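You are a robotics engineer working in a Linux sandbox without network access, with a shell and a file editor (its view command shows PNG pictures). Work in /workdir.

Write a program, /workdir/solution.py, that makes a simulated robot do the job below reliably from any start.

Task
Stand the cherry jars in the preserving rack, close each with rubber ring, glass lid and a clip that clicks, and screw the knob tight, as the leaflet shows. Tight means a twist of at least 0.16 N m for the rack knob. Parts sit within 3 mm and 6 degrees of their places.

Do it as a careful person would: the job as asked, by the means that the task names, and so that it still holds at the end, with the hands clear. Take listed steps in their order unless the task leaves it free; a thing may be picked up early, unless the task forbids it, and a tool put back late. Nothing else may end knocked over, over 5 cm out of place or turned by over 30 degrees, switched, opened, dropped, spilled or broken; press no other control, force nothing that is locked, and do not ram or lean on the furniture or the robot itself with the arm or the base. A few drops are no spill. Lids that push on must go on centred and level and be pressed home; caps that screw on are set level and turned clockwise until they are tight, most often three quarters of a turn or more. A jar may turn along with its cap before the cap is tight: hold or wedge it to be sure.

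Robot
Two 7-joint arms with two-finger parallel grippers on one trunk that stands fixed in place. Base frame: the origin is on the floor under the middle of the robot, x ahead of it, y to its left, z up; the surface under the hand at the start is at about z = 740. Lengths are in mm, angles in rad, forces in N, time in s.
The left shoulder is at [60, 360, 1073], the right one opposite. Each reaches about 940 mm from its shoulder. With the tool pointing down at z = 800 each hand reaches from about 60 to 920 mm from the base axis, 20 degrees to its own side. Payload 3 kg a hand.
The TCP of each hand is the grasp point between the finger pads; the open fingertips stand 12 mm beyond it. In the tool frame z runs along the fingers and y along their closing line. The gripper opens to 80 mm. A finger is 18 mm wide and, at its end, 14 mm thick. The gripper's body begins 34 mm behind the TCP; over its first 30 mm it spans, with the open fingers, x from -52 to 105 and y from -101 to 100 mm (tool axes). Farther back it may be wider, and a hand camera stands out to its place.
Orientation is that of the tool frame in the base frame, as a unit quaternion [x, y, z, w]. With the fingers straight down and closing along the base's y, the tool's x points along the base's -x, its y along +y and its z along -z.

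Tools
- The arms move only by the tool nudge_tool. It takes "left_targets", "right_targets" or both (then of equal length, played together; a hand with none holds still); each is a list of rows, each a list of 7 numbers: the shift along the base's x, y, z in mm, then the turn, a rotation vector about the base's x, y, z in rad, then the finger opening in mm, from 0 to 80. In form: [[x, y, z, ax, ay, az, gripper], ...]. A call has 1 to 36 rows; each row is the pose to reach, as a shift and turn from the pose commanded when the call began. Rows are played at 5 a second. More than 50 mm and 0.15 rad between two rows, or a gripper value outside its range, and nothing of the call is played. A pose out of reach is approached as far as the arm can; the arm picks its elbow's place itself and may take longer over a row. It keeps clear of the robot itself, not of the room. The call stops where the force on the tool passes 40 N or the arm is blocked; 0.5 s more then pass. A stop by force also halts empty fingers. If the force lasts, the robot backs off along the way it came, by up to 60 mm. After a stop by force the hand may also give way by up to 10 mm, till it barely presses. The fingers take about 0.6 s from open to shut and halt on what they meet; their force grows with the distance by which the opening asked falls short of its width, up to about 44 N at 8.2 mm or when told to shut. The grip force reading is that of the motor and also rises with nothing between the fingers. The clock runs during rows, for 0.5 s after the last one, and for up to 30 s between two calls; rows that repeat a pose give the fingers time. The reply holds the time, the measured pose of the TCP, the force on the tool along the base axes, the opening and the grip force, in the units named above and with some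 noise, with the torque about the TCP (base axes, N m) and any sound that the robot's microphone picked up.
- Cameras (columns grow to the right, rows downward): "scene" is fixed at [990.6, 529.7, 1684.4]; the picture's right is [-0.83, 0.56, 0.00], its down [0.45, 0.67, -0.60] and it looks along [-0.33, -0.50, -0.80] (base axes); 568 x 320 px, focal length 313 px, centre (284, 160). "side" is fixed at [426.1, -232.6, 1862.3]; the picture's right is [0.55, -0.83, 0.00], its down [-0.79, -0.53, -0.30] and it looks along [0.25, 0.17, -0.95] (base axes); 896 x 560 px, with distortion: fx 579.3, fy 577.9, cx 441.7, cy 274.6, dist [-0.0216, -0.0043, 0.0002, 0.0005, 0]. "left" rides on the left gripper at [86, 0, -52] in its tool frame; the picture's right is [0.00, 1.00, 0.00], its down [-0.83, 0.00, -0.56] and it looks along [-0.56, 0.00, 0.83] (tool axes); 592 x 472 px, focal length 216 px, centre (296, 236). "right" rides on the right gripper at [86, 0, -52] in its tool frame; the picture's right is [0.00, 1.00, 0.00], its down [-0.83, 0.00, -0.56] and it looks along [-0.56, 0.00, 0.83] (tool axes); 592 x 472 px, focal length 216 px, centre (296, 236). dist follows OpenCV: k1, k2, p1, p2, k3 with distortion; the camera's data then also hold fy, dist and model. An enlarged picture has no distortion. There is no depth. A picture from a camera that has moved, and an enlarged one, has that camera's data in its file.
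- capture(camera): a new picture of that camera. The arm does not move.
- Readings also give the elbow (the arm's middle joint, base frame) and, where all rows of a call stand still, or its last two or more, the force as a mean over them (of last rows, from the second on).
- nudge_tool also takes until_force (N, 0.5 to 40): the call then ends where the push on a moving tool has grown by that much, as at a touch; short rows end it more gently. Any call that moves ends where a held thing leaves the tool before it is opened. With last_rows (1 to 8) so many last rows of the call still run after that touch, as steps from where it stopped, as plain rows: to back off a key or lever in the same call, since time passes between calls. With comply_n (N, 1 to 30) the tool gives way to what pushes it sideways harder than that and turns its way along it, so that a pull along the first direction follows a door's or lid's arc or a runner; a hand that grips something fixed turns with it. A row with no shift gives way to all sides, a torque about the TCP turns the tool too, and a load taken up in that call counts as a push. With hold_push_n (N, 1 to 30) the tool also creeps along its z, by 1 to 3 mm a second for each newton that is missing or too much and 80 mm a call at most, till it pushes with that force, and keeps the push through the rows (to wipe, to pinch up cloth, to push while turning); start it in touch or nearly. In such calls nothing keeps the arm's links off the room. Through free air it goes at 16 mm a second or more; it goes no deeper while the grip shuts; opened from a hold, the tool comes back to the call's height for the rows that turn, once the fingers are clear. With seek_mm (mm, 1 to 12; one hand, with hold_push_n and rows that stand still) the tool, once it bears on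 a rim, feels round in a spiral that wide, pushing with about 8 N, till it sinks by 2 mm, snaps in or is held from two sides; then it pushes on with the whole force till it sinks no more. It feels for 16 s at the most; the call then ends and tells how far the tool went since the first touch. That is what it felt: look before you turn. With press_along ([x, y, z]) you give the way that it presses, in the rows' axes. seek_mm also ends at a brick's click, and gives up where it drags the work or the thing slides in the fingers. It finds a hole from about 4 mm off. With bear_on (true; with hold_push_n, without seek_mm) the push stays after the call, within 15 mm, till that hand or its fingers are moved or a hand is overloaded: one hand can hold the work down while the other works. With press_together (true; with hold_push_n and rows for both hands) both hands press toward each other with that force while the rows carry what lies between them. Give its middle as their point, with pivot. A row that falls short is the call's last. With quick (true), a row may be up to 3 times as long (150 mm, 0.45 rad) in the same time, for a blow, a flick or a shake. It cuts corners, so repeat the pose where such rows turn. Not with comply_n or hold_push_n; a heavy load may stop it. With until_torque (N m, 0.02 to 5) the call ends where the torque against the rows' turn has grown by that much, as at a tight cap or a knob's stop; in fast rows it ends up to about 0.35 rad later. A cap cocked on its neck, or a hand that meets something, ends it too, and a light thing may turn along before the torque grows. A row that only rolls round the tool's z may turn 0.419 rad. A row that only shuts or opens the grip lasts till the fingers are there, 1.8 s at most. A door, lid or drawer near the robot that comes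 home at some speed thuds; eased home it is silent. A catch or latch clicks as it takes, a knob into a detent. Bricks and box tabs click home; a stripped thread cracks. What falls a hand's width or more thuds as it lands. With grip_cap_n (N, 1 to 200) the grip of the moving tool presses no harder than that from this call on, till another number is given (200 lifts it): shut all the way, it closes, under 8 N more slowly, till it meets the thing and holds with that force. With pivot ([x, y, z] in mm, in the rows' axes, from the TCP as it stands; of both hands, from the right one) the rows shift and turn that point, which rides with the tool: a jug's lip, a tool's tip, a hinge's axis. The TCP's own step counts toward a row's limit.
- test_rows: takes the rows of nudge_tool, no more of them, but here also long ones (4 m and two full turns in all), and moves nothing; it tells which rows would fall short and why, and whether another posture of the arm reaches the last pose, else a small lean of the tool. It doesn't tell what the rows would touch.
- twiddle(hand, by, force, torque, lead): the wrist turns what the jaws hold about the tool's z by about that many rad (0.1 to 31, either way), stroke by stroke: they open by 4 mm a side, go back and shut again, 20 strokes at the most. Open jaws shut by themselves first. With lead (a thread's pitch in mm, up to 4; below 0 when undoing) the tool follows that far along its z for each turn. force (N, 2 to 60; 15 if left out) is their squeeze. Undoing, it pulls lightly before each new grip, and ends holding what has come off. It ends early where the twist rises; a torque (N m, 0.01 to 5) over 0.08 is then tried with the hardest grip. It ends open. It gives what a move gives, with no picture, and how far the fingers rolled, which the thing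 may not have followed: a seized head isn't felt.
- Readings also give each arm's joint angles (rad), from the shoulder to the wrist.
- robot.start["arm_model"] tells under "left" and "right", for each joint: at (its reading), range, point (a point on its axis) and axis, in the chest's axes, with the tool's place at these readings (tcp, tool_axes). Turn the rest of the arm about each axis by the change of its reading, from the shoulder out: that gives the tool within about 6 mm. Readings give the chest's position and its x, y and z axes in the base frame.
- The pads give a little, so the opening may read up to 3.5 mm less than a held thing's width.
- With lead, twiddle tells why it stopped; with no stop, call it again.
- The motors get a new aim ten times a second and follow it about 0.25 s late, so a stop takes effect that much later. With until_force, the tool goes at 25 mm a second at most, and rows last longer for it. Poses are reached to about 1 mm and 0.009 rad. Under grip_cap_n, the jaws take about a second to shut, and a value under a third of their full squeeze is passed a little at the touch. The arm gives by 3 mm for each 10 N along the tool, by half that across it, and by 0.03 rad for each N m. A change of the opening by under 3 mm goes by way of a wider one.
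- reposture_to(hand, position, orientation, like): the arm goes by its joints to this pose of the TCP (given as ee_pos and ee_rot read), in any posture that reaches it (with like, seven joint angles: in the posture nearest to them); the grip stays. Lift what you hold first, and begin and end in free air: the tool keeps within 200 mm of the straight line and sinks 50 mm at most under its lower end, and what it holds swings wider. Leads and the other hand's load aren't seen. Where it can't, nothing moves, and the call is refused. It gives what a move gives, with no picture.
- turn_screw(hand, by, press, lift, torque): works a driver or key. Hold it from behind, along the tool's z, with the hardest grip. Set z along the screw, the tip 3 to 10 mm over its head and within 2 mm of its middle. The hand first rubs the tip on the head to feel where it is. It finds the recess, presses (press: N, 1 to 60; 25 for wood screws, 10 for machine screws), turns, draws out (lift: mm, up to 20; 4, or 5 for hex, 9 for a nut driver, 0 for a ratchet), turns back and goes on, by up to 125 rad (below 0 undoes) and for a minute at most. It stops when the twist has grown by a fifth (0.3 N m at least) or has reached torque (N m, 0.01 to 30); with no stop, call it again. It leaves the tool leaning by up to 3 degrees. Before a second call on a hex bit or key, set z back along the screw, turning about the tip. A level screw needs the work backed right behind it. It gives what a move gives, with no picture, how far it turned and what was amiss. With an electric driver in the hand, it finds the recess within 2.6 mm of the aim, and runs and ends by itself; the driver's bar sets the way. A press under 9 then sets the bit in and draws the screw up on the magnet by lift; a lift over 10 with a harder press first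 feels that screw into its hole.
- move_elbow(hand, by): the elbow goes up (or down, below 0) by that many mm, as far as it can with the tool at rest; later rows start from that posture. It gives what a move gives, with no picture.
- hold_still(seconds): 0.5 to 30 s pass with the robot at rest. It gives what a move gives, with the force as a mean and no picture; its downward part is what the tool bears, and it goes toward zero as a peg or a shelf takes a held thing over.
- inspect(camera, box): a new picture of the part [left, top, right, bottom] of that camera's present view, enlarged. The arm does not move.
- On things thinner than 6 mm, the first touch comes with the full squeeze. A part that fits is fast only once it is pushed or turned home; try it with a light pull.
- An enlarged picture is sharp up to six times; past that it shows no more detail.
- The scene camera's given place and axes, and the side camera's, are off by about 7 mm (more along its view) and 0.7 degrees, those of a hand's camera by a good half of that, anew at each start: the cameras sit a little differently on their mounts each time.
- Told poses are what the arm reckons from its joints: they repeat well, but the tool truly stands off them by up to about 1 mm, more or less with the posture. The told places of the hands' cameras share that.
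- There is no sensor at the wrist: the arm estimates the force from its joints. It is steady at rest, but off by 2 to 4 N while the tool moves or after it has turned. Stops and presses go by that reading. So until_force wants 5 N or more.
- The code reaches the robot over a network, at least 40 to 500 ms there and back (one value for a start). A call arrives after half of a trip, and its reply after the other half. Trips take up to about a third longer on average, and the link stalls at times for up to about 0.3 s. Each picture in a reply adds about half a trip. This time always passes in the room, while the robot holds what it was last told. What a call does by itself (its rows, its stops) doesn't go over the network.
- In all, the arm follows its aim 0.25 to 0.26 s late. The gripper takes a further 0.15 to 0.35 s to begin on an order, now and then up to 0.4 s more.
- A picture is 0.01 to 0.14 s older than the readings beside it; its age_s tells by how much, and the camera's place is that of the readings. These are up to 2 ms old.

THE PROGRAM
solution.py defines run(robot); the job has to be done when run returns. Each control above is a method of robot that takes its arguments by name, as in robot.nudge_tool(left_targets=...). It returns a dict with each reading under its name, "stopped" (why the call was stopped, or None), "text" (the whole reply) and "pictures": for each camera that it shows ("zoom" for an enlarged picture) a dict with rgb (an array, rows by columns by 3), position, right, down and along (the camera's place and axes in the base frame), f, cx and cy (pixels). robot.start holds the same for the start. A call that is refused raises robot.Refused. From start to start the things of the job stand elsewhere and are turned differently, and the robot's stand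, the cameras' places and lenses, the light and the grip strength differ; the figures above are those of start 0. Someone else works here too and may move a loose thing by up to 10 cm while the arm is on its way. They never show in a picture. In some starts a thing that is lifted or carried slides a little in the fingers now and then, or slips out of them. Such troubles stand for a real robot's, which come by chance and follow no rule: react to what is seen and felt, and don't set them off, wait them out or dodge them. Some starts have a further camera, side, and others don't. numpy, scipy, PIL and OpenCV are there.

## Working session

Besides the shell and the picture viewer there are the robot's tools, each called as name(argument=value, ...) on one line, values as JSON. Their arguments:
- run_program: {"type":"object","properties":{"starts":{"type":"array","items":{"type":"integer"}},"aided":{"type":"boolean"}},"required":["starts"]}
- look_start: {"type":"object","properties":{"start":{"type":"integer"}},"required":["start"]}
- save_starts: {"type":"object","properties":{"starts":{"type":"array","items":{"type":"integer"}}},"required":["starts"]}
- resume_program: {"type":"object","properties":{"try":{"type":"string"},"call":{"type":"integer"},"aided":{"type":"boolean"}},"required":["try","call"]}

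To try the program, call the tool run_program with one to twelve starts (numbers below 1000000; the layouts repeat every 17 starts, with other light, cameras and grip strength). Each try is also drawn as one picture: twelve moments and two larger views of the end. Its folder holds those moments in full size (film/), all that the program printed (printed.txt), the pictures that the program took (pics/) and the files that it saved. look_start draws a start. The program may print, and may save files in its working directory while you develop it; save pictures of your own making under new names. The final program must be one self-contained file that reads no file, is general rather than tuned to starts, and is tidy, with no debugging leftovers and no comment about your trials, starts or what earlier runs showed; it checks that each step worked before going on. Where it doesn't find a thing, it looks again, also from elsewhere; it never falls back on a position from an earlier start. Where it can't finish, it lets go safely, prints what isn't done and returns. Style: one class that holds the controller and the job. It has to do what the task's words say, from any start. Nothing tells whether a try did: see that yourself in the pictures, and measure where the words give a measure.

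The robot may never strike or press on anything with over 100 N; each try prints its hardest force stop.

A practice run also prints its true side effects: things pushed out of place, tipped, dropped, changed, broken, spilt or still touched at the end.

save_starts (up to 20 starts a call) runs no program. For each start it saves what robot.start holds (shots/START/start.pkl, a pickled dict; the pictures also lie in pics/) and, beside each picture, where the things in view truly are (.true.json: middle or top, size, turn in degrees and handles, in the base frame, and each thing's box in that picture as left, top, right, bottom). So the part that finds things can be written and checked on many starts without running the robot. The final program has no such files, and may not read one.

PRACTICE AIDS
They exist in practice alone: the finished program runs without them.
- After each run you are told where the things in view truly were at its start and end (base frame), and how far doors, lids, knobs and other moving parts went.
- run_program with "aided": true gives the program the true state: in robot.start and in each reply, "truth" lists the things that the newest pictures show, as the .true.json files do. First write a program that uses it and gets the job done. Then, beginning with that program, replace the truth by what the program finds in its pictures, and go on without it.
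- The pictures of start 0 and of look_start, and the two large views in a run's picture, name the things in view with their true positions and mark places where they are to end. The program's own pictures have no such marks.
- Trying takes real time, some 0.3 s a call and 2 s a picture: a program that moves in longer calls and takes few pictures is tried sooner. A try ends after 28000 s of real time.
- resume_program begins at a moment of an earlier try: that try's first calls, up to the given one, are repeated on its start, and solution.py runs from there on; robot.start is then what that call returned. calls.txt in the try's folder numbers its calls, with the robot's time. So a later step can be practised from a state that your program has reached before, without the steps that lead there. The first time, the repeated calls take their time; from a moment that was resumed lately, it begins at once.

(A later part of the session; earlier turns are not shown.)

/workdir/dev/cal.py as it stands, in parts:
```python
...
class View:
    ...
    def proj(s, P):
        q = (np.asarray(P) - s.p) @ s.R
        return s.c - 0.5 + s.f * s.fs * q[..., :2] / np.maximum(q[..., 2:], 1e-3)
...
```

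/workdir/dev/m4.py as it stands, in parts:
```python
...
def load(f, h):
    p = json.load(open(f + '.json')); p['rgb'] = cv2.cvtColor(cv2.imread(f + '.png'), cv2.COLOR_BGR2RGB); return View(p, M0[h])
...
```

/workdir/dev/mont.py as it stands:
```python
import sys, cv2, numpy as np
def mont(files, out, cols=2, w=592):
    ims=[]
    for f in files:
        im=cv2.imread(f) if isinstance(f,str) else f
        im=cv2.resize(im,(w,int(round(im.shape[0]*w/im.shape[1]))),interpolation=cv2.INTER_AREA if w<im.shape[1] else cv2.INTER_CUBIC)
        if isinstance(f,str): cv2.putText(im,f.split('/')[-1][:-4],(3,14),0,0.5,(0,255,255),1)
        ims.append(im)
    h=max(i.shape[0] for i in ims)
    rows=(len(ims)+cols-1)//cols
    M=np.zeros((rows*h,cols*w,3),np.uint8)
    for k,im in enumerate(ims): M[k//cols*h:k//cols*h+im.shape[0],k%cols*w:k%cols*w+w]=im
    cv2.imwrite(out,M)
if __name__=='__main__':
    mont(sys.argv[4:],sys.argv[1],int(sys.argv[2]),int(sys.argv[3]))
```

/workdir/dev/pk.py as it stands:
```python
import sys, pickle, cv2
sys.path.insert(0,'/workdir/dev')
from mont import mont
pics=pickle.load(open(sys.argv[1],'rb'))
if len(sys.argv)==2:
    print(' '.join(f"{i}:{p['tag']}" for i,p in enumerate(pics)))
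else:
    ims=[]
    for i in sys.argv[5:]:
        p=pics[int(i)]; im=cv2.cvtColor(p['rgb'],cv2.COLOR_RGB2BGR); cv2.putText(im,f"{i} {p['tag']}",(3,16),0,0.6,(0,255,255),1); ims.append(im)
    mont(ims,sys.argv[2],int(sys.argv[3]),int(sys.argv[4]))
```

View /tmp/b.png

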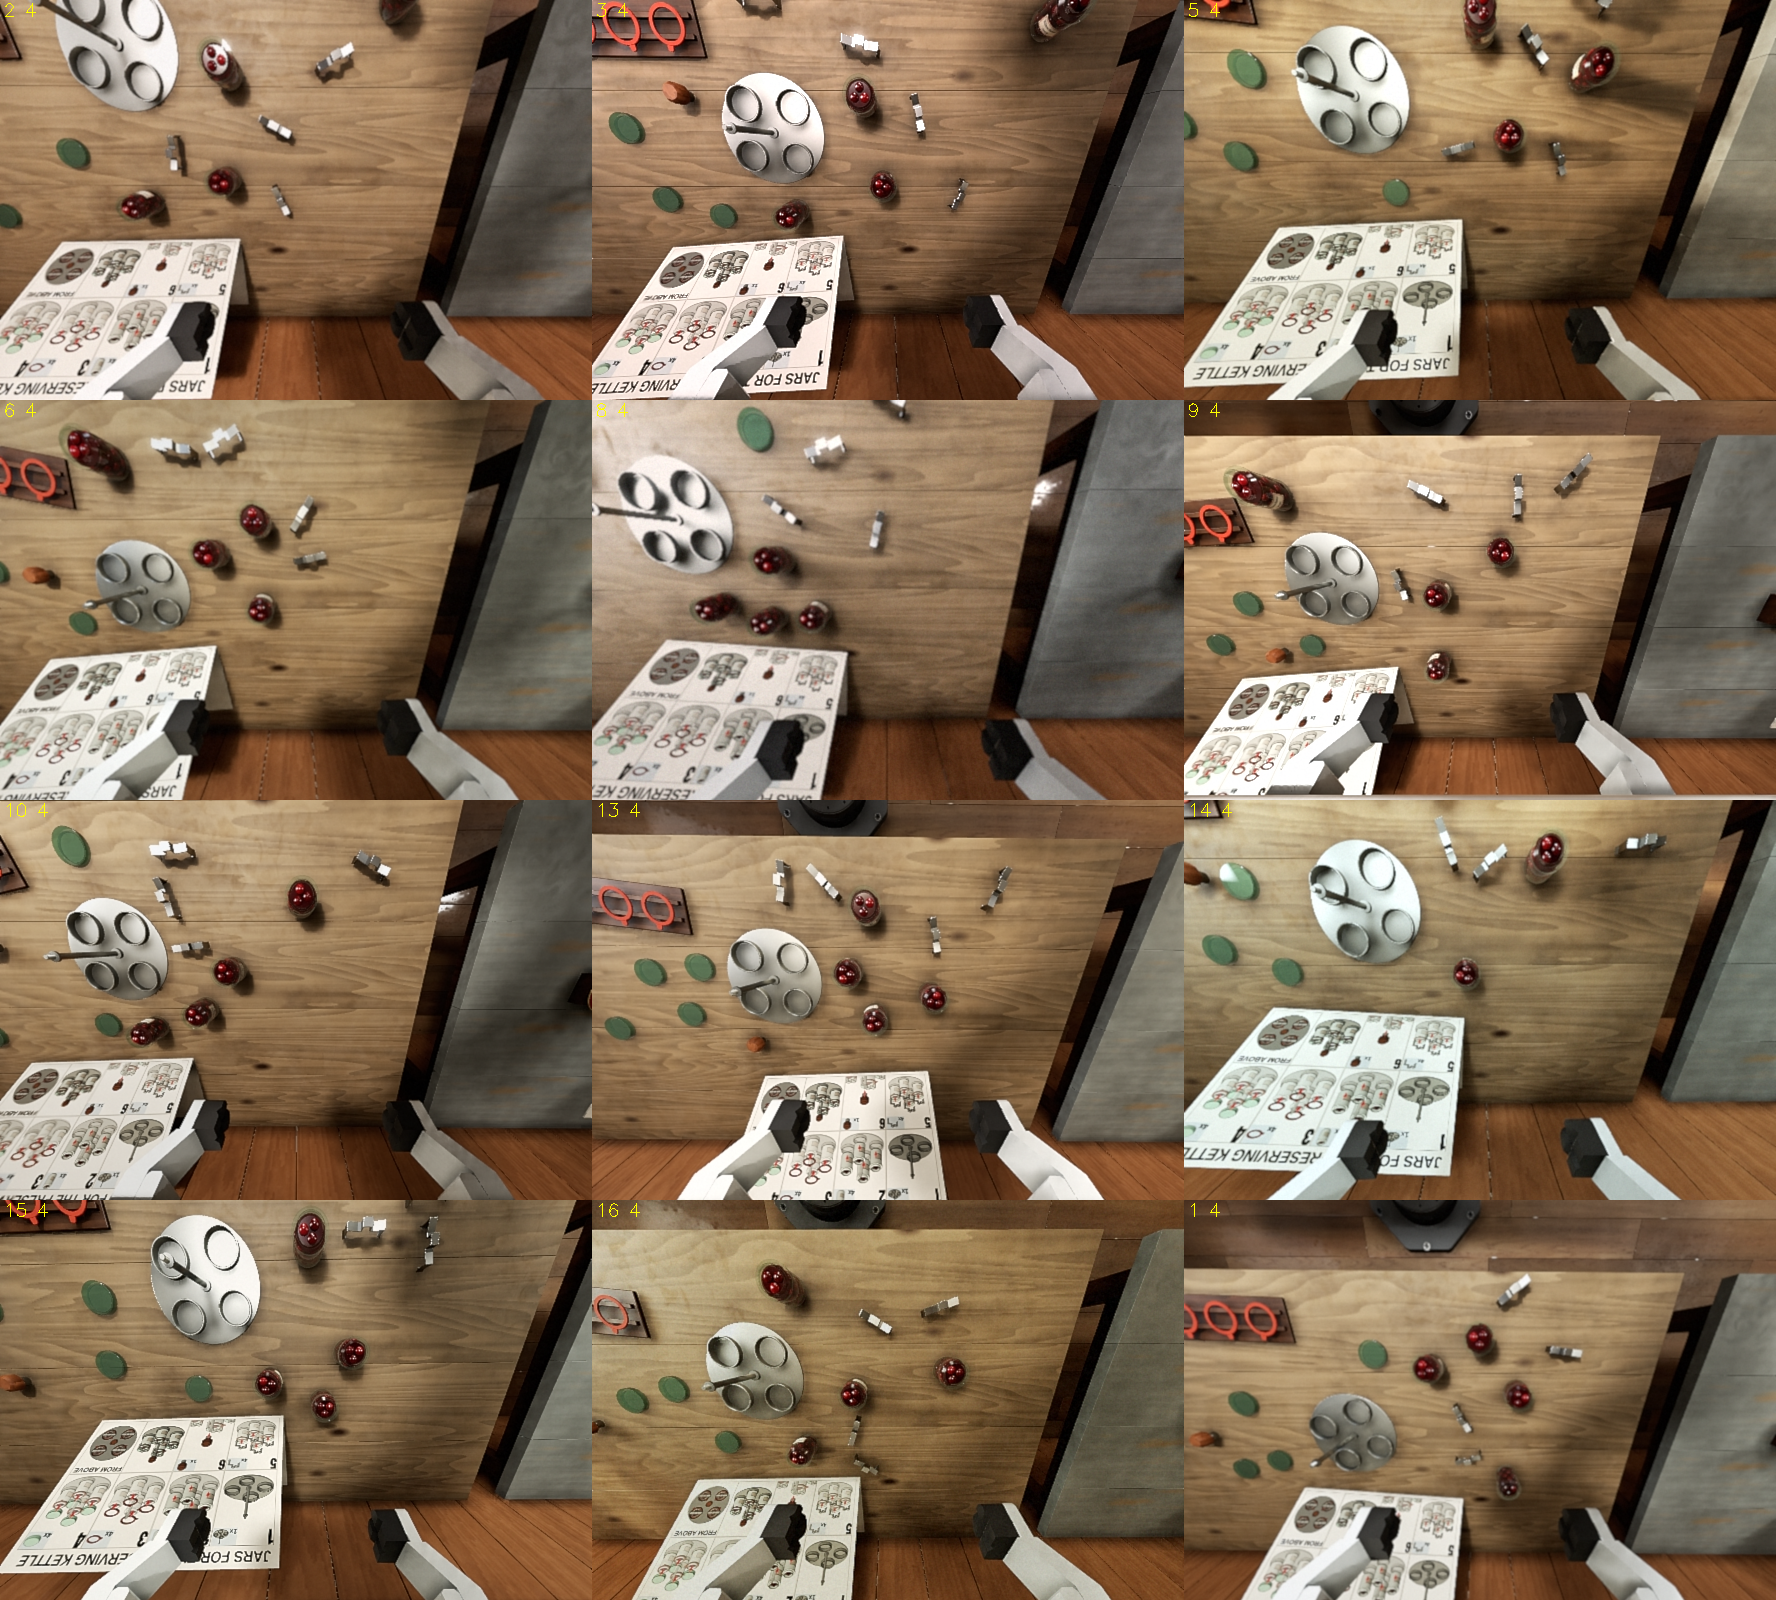

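View /tmp/a.png

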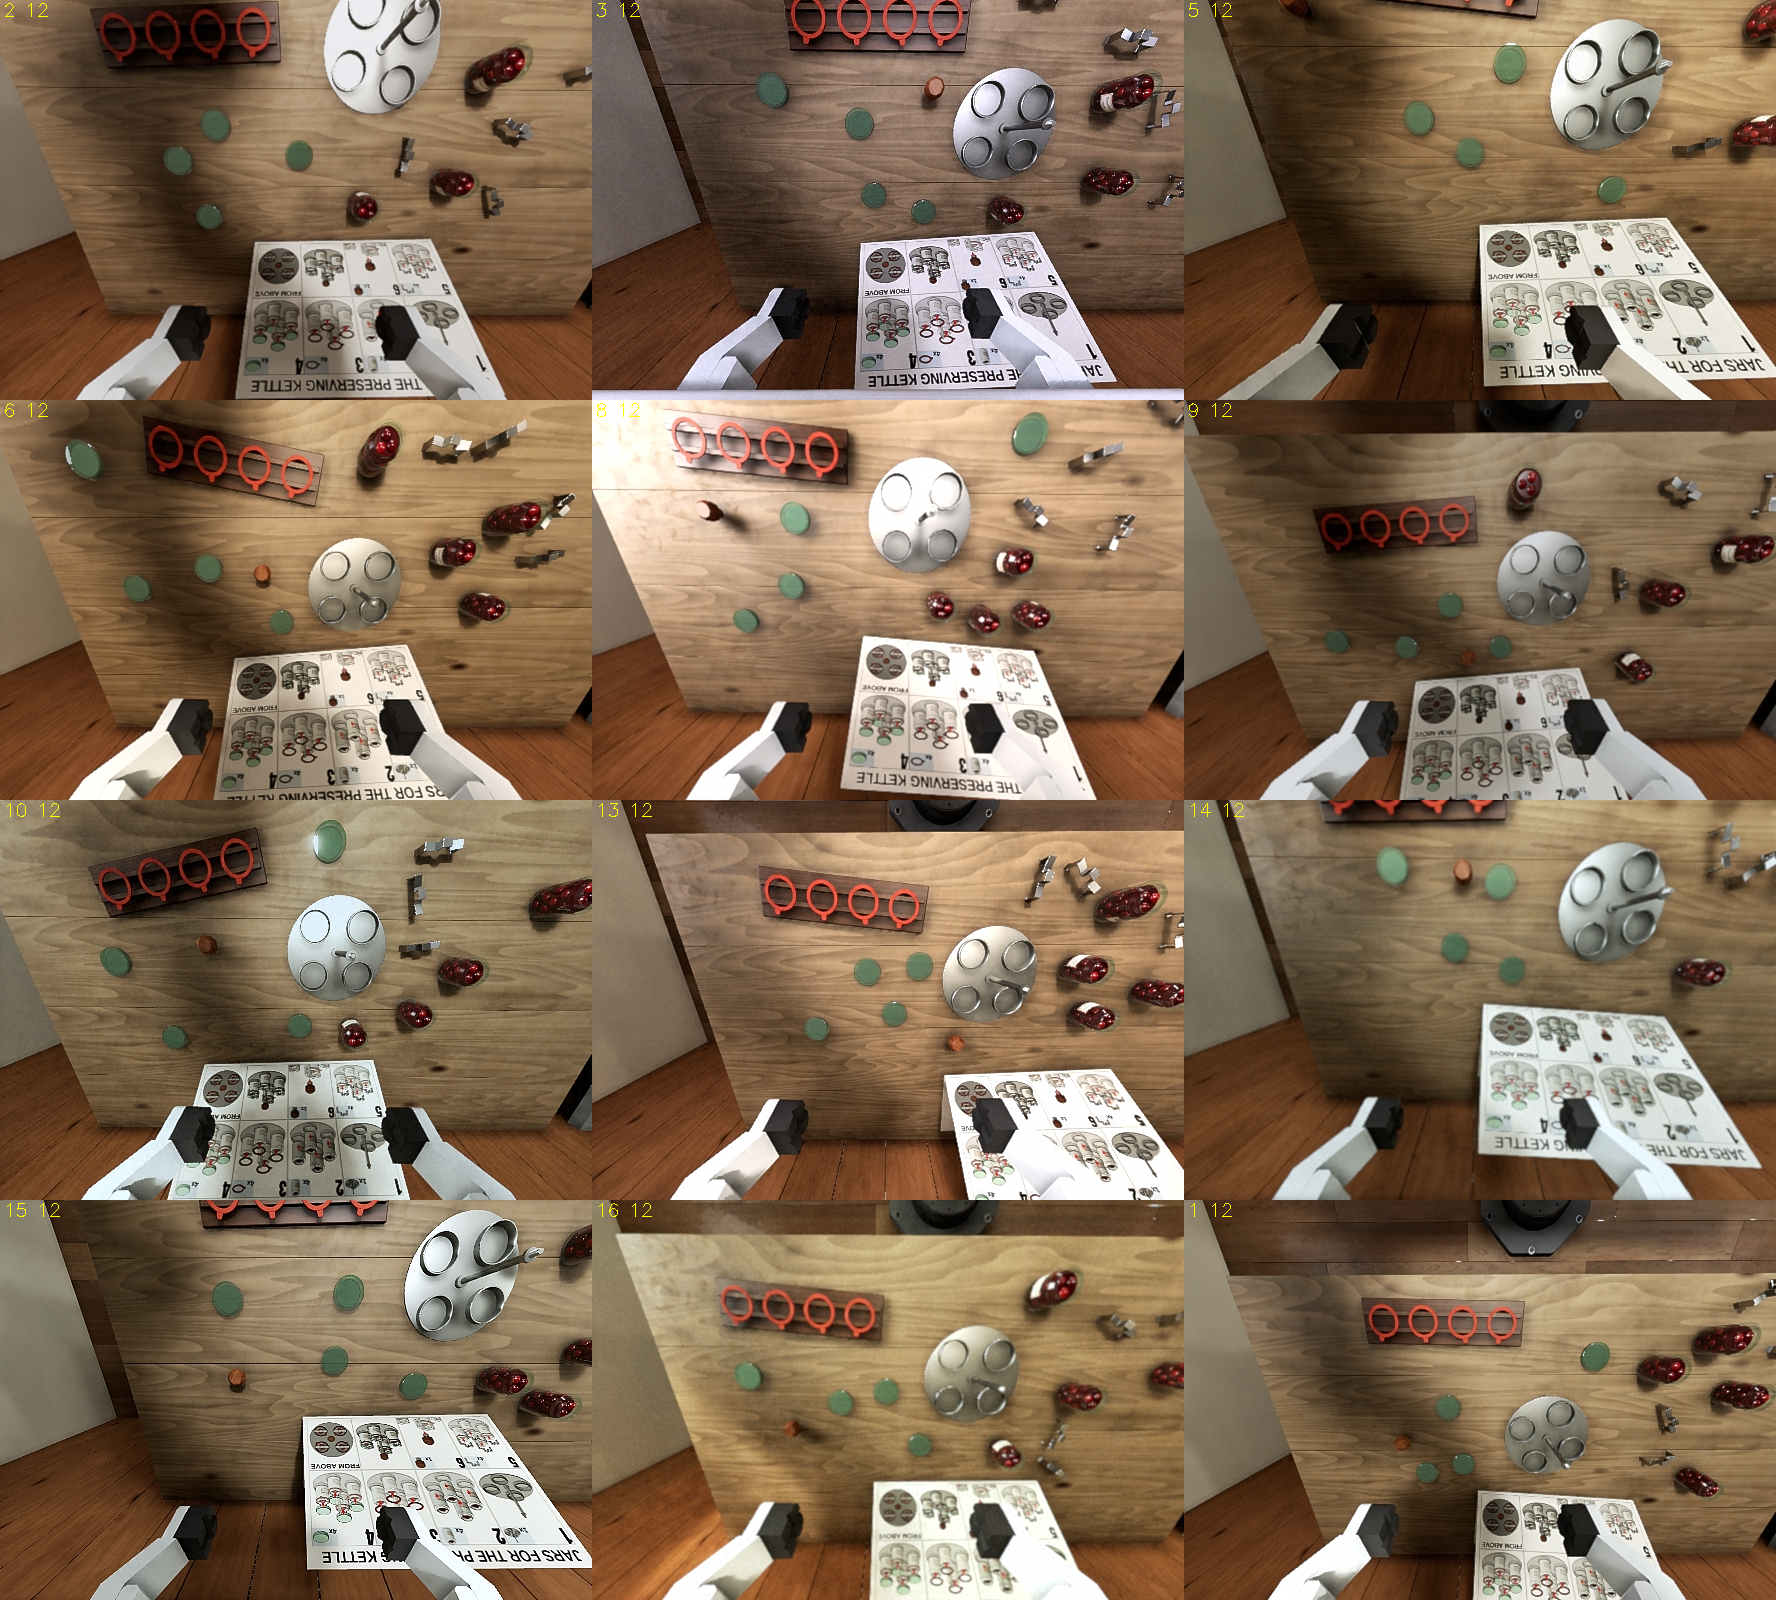

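```bash
cd /workdir; cat > /tmp/v.py <<'E'
import sys,pickle,cv2,json,numpy as np
sys.path.insert(0,'/workdir/dev')
from cal import View
np.set_printoptions(suppress=True, precision=2, linewidth=220)
import matplotlib
E
python3 /tmp/v.py 2>&1 | tail -1
cat > /tmp/v.py <<'E'
import sys,pickle,cv2,json,numpy as np
sys.path.insert(0,'/workdir/dev')
from cal import View
from scipy.spatial.transform import Rotation as Rot
np.set_printoptions(suppress=True, precision=2, linewidth=220)
for s in (1,2,3,5,6,8,9,10,13,14,15,16):
    pics=pickle.load(open(f'runs/009_start{s}/pics.pkl','rb')); T=json.load(open(f'runs/009_start{s}/truth.json'))
    for h in ('left','right'):
        acc={}
        for p in pics:
            if p['hand']!=h or p['tag']!='wide': continue
            v=View(p); L=np.log(p['rgb'].astype(np.float32)+12); F=np.dstack([L[...,0]-L[...,1],L[...,2]-L[...,1],L[...,1]])
            def add(k,P):
                uv=v.proj(P).round().astype(int); ok=(uv[:,0]>=0)&(uv[:,0]<592)&(uv[:,1]>=0)&(uv[:,1]<280)
                acc.setdefault(k,[]).append(F[uv[ok,1],uv[ok,0]])
            g=np.mgrid[450:850:10,-450:450:10].reshape(2,-1).T; add('table',np.c_[g,np.full(len(g),740)])
            a=np.linspace(0,6.28,24); u=np.c_[np.cos(a),np.sin(a),0*a]
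            for t in T:
                c=np.array([*t['centre'][:2],740]); n=t['name']; y=np.radians(t['yaw']); e=np.array([np.cos(y),np.sin(y),0])
                if 'rack' in n: add('rack',c+u*60)
                if 'cherry' in n: add('jar',c+u*15+[0,0,55])
                if 'lid' in n: add('lid',c+u*15+[0,0,8])
                if 'ring' in n: add('ring',c-4.5*e+u*24.7+[0,0,18]); add('board',c-4.5*e+u*10+[0,0,10])
                if 'clip' in n: add('clip',c+np.linspace(-28,28,12)[:,None]*e+[0,0,32])
            R=Rot.from_quat(p['q']); mp=R.inv().apply(np.array(p['position'])-p['ee']); al=R.inv().apply(p['along']); f=p['f']; hz=p['cx'],p['cy']
        m={k:np.median(np.concatenate(x),0) for k,x in acc.items()}
        print(s,h[0],m['table'],*[f"{k}{m[k]-m['table']}" for k in ('rack','clip','lid','ring','jar','board')], mp.round(0),al,round(f))
E
python3 /tmp/v.py
```

```text
ModuleNotFoundError: No module named 'matplotlib'
1 l [ 0.17 -0.28  4.89] rack[-0.15  0.17 -0.19] clip[-0.11  0.17 -0.01] lid[-0.4  -0.01 -0.29] ring[ 0.21  0.02 -0.33] jar[ 0.51  0.22 -1.31] board[ 0.09  0.03 -0.55] [ 87.   1. -51.] [-0.56 -0.    0.83] 216
1 r [ 0.18 -0.29  4.85] rack[-0.16  0.16 -0.12] clip[-0.1   0.13 -0.47] lid[-0.41  0.01 -0.16] ring[ 0.48  0.03 -0.4 ] jar[ 0.62  0.19 -1.4 ] board[ 0.08  0.07 -0.48] [ 86.  -0. -52.] [-0.56  0.    0.83] 216
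2 l [ 0.23 -0.3   4.92] rack[-0.2   0.26  0.4 ] clip[-0.14  0.21 -0.08] lid[-0.39  0.01 -0.37] ring[ 0.02  0.01 -0.22] jar[ 0.49  0.21 -1.34] board[ 0.03  0.04 -0.39] [ 86.  -0. -51.] [-0.56 -0.    0.83] 216
2 r [ 0.22 -0.29  4.72] rack[-0.2   0.27  0.55] clip[-0.09  0.12 -0.13] lid[-0.41  0.03 -0.23] ring[ 0.55  0.03 -0.41] jar[ 0.55  0.23 -1.33] board[ 0.01  0.13 -0.66] [ 86.  -0. -52.] [-0.56 -0.    0.83] 216
3 l [ 0.23 -0.26  4.86] rack[-0.17  0.2   0.19] clip[-0.16  0.23  0.27] lid[-0.42  0.01 -0.19] ring[ 0.04  0.07 -0.09] jar[ 0.48  0.23 -1.35] board[ 0.    0.12 -0.3 ] [ 85.  -0. -52.] [-0.56  0.    0.83] 216
3 r [ 0.2  -0.17  4.73] rack[-0.18  0.21  0.08] clip[-0.14  0.17  0.2 ] lid[-0.43  0.03 -0.06] ring[ 0.38  0.05 -0.08] jar[ 0.67  0.18 -1.47] board[ 0.    0.13 -0.31] [ 86.  -0. -52.] [-0.56  0.    0.83] 216
5 l [ 0.22 -0.36  4.8 ] rack[-0.22  0.27  0.33] clip[-0.16  0.21 -0.14] lid[-0.41  0.02 -0.06] ring[ 0.04  0.01 -0.28] jar[ 0.53  0.25 -1.19] board[ 0.02  0.08 -0.37] [ 87.   0. -52.] [-0.56 -0.    0.83] 216
5 r [ 0.23 -0.36  4.83] rack[-0.22  0.26  0.24] clip[-0.02  0.07 -0.52] lid[-0.42  0.03  0.02] ring[ 0.09  0.04 -0.29] jar[ 0.47  0.16 -0.94] board[ 0.04  0.04 -0.24] [ 86.  -0. -52.] [-0.56  0.    0.83] 216
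6 l [ 0.19 -0.31  4.92] rack[-0.16  0.18 -0.14] clip[-0.15  0.21  0.09] lid[-0.4  -0.   -0.36] ring[ 0.03  0.04 -0.3 ] jar[ 0.54  0.23 -1.34] board[ 0.01  0.07 -0.48] [ 85.   1. -52.] [-0.56 -0.    0.83] 216
6 r [ 0.24 -0.36  4.8 ] rack[-0.16  0.17 -0.1 ] clip[-0.14  0.16 -0.25] lid[-0.42  0.04 -0.1 ] ring[ 0.53  0.04 -0.31] jar[ 0.52  0.24 -1.33] board[ 0.04  0.09 -0.45] [ 86.  -0. -52.] [-0.56  0.    0.83] 216
8 l [ 0.18 -0.22  4.91] rack[-0.15  0.19  0.24] clip[-0.14  0.19  0.3 ] lid[-0.42  0.01  0.04] ring[-0.03  0.08  0.18] jar[ 0.36  0.14 -1.08] board[-0.05  0.14  0.06] [ 86.   1. -52.] [-0.56 -0.    0.83] 216
8 r [ 0.21 -0.25  4.91] rack[-0.18  0.22  0.2 ] clip[-0.11  0.16  0.12] lid[-0.43  0.03  0.04] ring[ 0.01  0.06 -0.07] jar[ 0.4   0.21 -1.07] board[-0.02  0.14 -0.17] [ 86.  -0. -52.] [-0.56  0.    0.83] 216
9 l [ 0.18 -0.27  5.06] rack[-0.14  0.17 -0.13] clip[-0.13  0.2   0.05] lid[-0.38 -0.01 -0.35] ring[ 0.02  0.   -0.27] jar[ 0.48  0.17 -1.45] board[ 0.02  0.01 -0.49] [ 86.   1. -51.] [-0.56 -0.    0.83] 216
9 r [ 0.18 -0.28  4.79] rack[-0.15  0.18 -0.04] clip[-0.12  0.18 -0.17] lid[-0.4   0.02 -0.27] ring[ 0.62  0.01 -0.4 ] jar[ 0.44  0.2  -1.19] board[ 0.09  0.02 -0.77] [ 86.  -1. -52.] [-0.56  0.    0.83] 216
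10 l [ 0.2  -0.31  4.88] rack[-0.16  0.2  -0.07] clip[-0.09  0.13  0.22] lid[-0.23 -0.   -0.08] ring[-0.01  0.05 -0.01] jar[ 0.38  0.17 -0.94] board[-0.04  0.08 -0.14] [ 85.   1. -52.] [-0.56  0.    0.83] 216
10 r [ 0.15 -0.28  4.84] rack[-0.17  0.21  0.03] clip[-0.17  0.24  0.03] lid[-0.42  0.03 -0.09] ring[ 0.52  0.04 -0.48] jar[ 0.54  0.2  -1.26] board[ 0.04  0.08 -0.9 ] [ 86.  -0. -52.] [-0.56  0.    0.83] 216
13 l [ 0.18 -0.29  4.96] rack[-0.15  0.17  0.02] clip[-0.13  0.2   0.31] lid[-0.39  0.01 -0.14] ring[ 0.02  0.05 -0.18] jar[ 0.43  0.2  -1.11] board[ 0.    0.1  -0.41] [ 87.   1. -52.] [-0.56 -0.    0.83] 216
13 r [ 0.21 -0.28  4.97] rack[-0.16  0.16 -0.03] clip[-0.13  0.17  0.12] lid[-0.41  0.03 -0.03] ring[ 0.54  0.05 -0.31] jar[ 0.38  0.2  -1.06] board[ 0.04  0.06 -0.54] [ 87.  -1. -52.] [-0.56 -0.    0.83] 216
14 l [ 0.13 -0.29  4.91] rack[-0.17  0.22  0.22] clip[-0.13  0.21  0.21] lid[-0.36  0.03 -0.09] ring[0.02 0.04 0.07] jar[ 0.31  0.21 -0.84] board[0.02 0.12 0.01] [ 86.   1. -52.] [-0.56  0.    0.83] 216
14 r [ 0.15 -0.29  4.76] rack[-0.18  0.22  0.18] clip[-0.09  0.15  0.09] lid[-0.39  0.05  0.16] ring[ 0.11  0.04 -0.03] jar[ 0.42  0.24 -0.78] board[ 0.03  0.11 -0.14] [ 86.   0. -52.] [-0.56 -0.    0.83] 216
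15 l [ 0.18 -0.3   4.85] rack[-0.18  0.25  0.38] clip[-0.14  0.22  0.27] lid[-0.4   0.01 -0.21] ring[ 0.    0.03 -0.35] jar[ 0.42  0.19 -1.09] board[-0.03  0.09 -0.31] [ 87.  -1. -52.] [-0.56  0.    0.83] 216
15 r [ 0.14 -0.26  4.85] rack[-0.17  0.22  0.3 ] clip[-0.17  0.22  0.26] lid[-0.41  0.01 -0.14] ring[ 0.49  0.06 -0.23] jar[ 0.51  0.18 -1.33] board[-0.01  0.15 -0.29] [ 86.  -1. -52.] [-0.56  0.    0.83] 216
16 l [ 0.19 -0.38  4.88] rack[-0.13  0.17 -0.11] clip[-0.1   0.16 -0.09] lid[-0.4   0.01 -0.11] ring[ 0.08  0.   -0.28] jar[ 0.51  0.18 -1.39] board[ 0.04  0.09 -0.39] [ 86.  -1. -52.] [-0.56 -0.    0.83] 216
16 r [ 0.18 -0.37  4.87] rack[-0.13  0.16 -0.22] clip[-0.05  0.11 -0.08] lid[-0.42  0.04  0.02] ring[ 0.55  0.05 -0.4 ] jar[ 0.43  0.22 -1.  ] board[ 0.08  0.03 -0.6 ] [ 87.  -0. -52.] [-0.56 -0.    0.83] 216
```

```bash
cd /workdir; cat > /tmp/v.py <<'E'
import sys,pickle,cv2
sys.path.insert(0,'/workdir/dev')
from mont import mont
ims=[]
for s in (2,3,8,16):
    pics=pickle.load(open(f'runs/009_start{s}/pics.pkl','rb'))
    for i in (2,3,10,11):
        im=cv2.cvtColor(pics[i]['rgb'],cv2.COLOR_RGB2BGR).copy(); cv2.putText(im,f"{s} {i} {pics[i]['w']}",(3,16),0,0.6,(0,255,255),1); ims.append(im)
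mont(ims,'/tmp/a.png',4,480)
E
python3 /tmp/v.py; for r in 005 007 008; do python3 dev/pk.py runs/${r}_start0/pics.pkl; done
```

```text
0:fingers 1:fingers 2:fingers 3:fingers 4:fingers 5:fingers 6:hover 7:gripped 8:jar_own 9:jar_side 10:jar_side 11:hover 12:gripped 13:clip_own 14:clip_side 15:clip_side 16:hover 17:gripped 18:ring_own 19:ring_side 20:hover 21:gripped 22:lid_own 23:lid_side 24:lid_side 25:hover 26:gripped 27:knob_own 28:knob_side 29:knob_side 30:rack 31:rack 32:rack 33:rack 34:rack 35:rack 36:rack 37:rack 38:rack
0:jar_hover 1:jar_done 2:jar_hover 3:jar_done 4:jar_hover 5:jar_done 6:jar_hover 7:jar_done 8:ring_hover 9:ring_done 10:ring_hover 11:ring_done 12:ring_hover 13:ring_done 14:ring_hover 15:ring_done 16:ring_done
0: 1:lid_hover 2:lid_done 3:lid_done 4:lid_hover 5:lid_done 6:lid_done 7:lid_hover 8:lid_done 9:clip_hover 10:clip_20 11:clip_8 12:clip_-2 13:clip_done 14:clip_hover 15:clip_20 16:clip_8 17:clip_-2 18:clip_done 19:clip_hover 20:clip_20 21:clip_8 22:clip_-2 23:clip_done 24:knob_hover 25:knob_on 26:knob_tw 27:knob_tw 28:knob_tw
```

View /tmp/a.png

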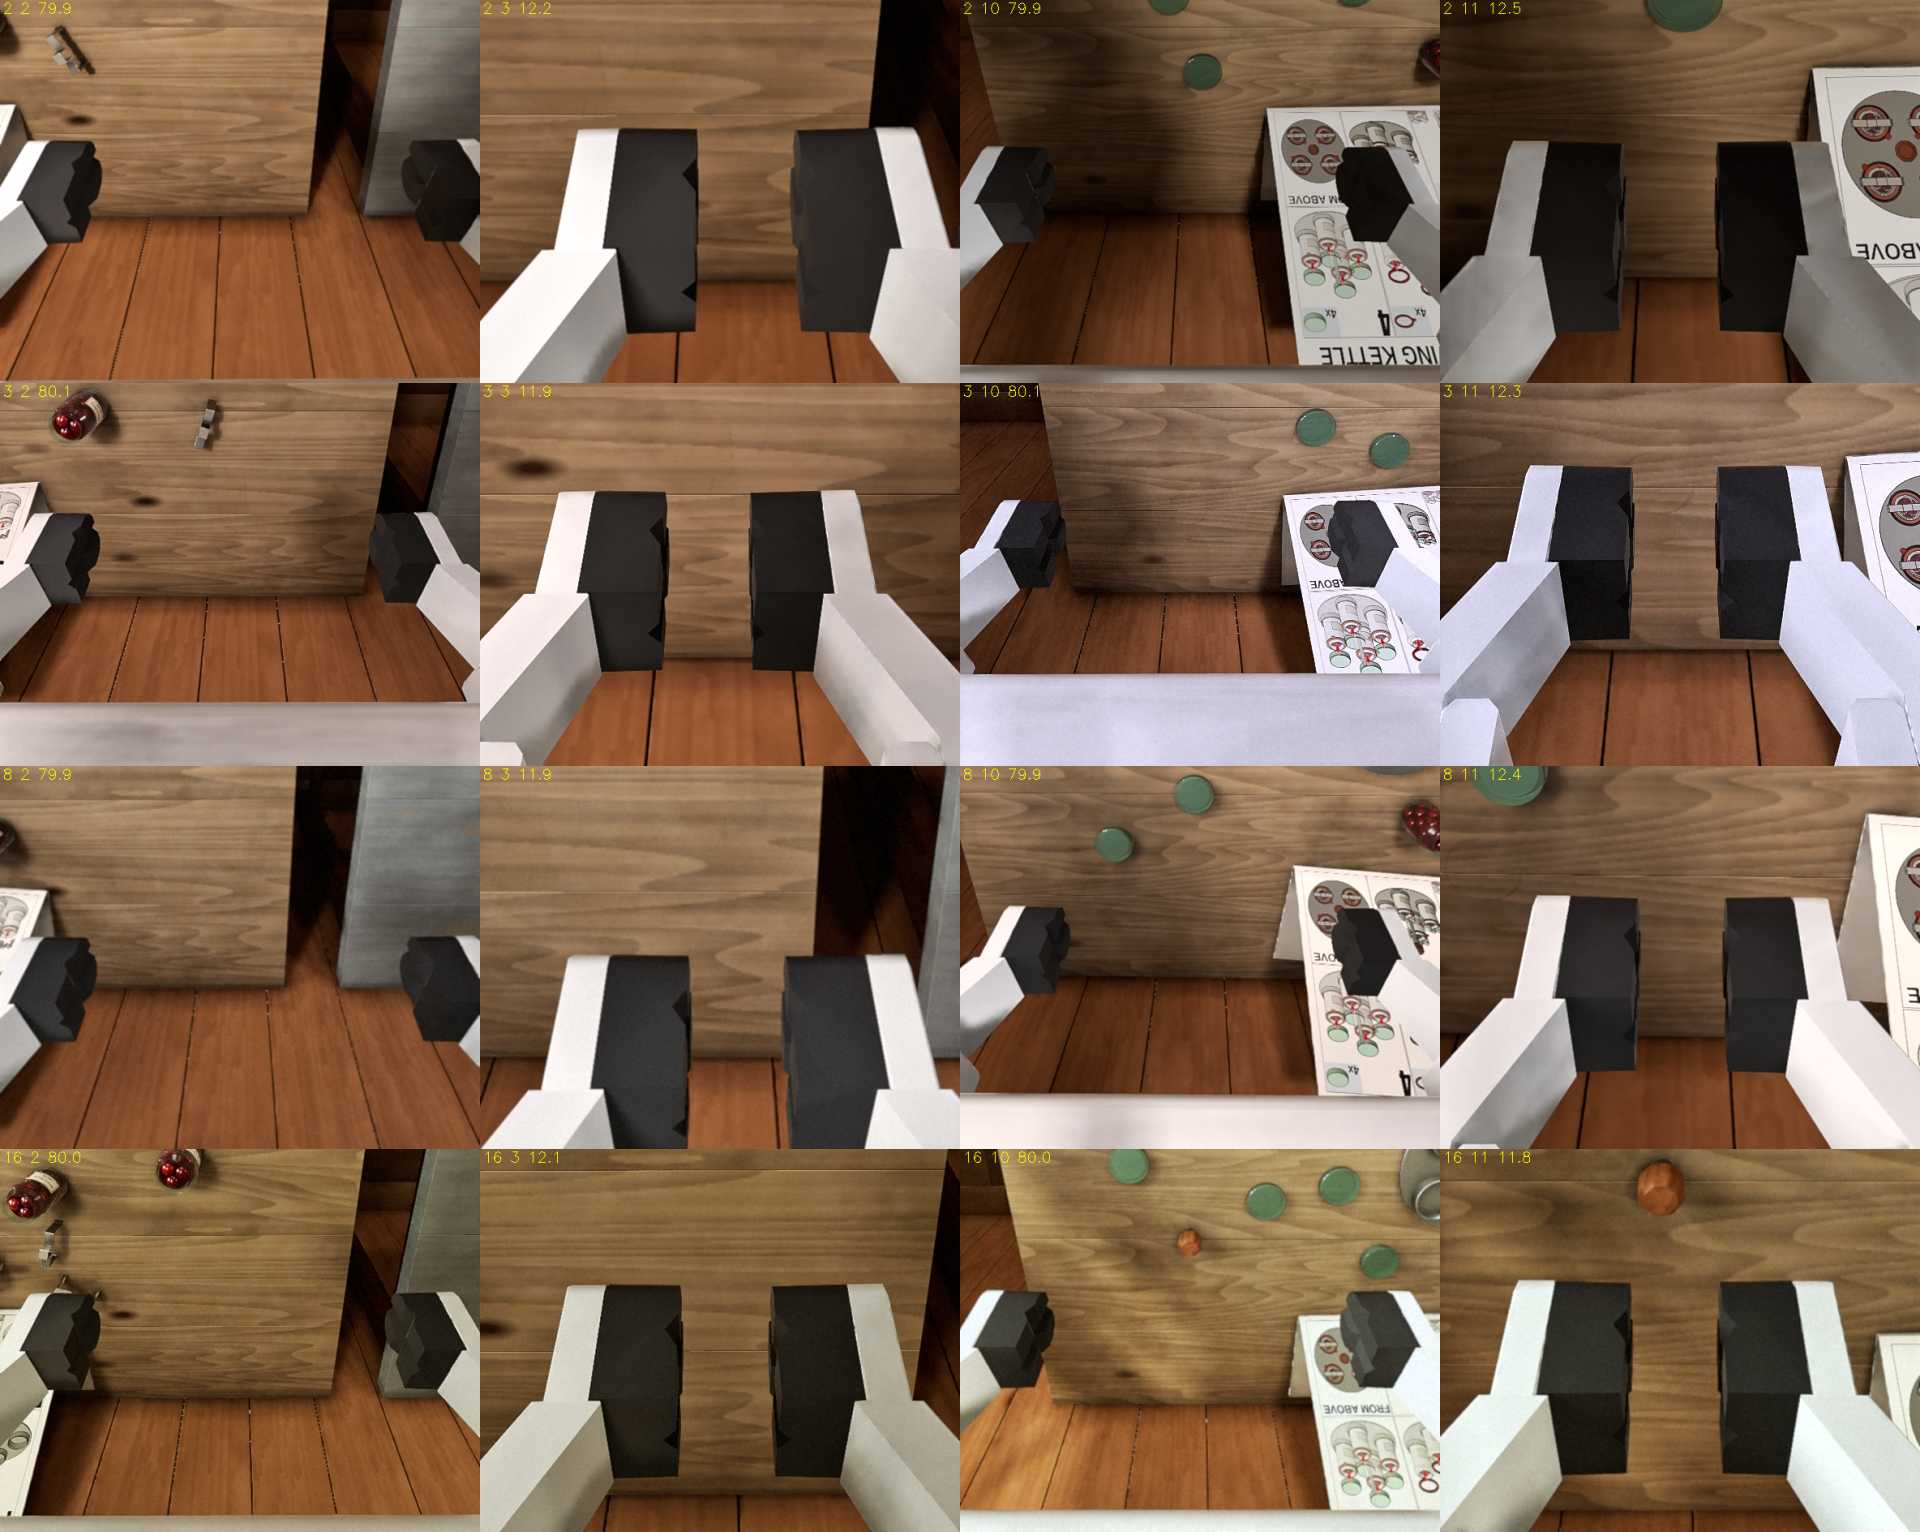

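```bash
cd /workdir; python3 dev/pk.py runs/005_start0/pics.pkl /tmp/a.png 4 480 6 8 11 13 16 18 20 22 25 27 30 33; python3 dev/pk.py runs/007_start0/pics.pkl /tmp/b1.png 4 480 0 4 7 8 10 14 15 16;  python3 dev/pk.py runs/008_start0/pics.pkl /tmp/b2.png 4 480 1 4 5 9 14 18 24 28; python3 -c "
import cv2,numpy as np
cv2.imwrite('/tmp/b.png',np.vstack([cv2.imread('/tmp/b1.png'),cv2.imread('/tmp/b2.png')]))"; cat dev/m4.py | head -70
```

```text
from geo import *
pics = pickle.load(open('/workdir/runs/005_start0/pics.pkl', 'rb'))
def load(f, h):
    p = json.load(open(f + '.json')); p['rgb'] = cv2.cvtColor(cv2.imread(f + '.png'), cv2.COLOR_BGR2RGB); return View(p, M0[h])
Z = lambda z: np.array([0, 0, z])
v1 = View(pics[16], M0['right'])
def fn(x):
    c = x[:3]
    return [(v1, *cat([arc(v1, c, 27, 'far'), arc(v1, c, x[3], 'near'), arc(v1, c - Z(3), 27, 'near'), arc(v1, c - Z(3), x[3], 'far')]))]
x, e = fit(fn, np.array([545.5, -296.5, 759, 22]), (15, 10, 5, 3, 2)); print('ring', x, e); A = draw(v1, fn(x)[0][1])
v2 = load('/workdir/runs/003_start0/pics/020_zoom', 'right')
def fn(x):
    c = x[:3]; rt, ri, zi = x[3:]
    return [(v2, *cat([arc(v2, c, 28, 'near'), arc(v2, c + Z(11), 28, 'far'), arc(v2, c + Z(11), 28, 'near'), arc(v2, c + Z(12), rt, 'near'), arc(v2, c, ri, 'near'), arc(v2, c + Z(zi), ri, 'far'), *sides(v2, c, 28, 1, 10)]))]
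x, e = fit(fn, np.array([688, -305, 740, 27, 23, 9]), (12, 8, 5, 3, 2)); print('lid', x, e); B = draw(v2, fn(x)[0][1])
v3 = load('/workdir/runs/003_start0/pics/017_zoom', 'right')
im, ok, uv = v3.ortho([546, -222], 60, 0.2, 756); C = cv2.cvtColor((255 * (im / 255.) ** .5).astype(np.uint8), cv2.COLOR_RGB2BGR)
for t in range(0, 600, 50): cv2.line(C, (t, 0), (t, 600), (255, 0, 0), 1); cv2.line(C, (0, t), (600, t), (255, 0, 0), 1)
mont([A, B, C[60:540]], '/tmp/a.png', 3, 592)
P = pickle.load(open('/workdir/runs/006_start0/pics.pkl', 'rb'))
mont([cv2.cvtColor(p['rgb'], cv2.COLOR_RGB2BGR) for p in P], '/tmp/b.png', 2, 888)
```

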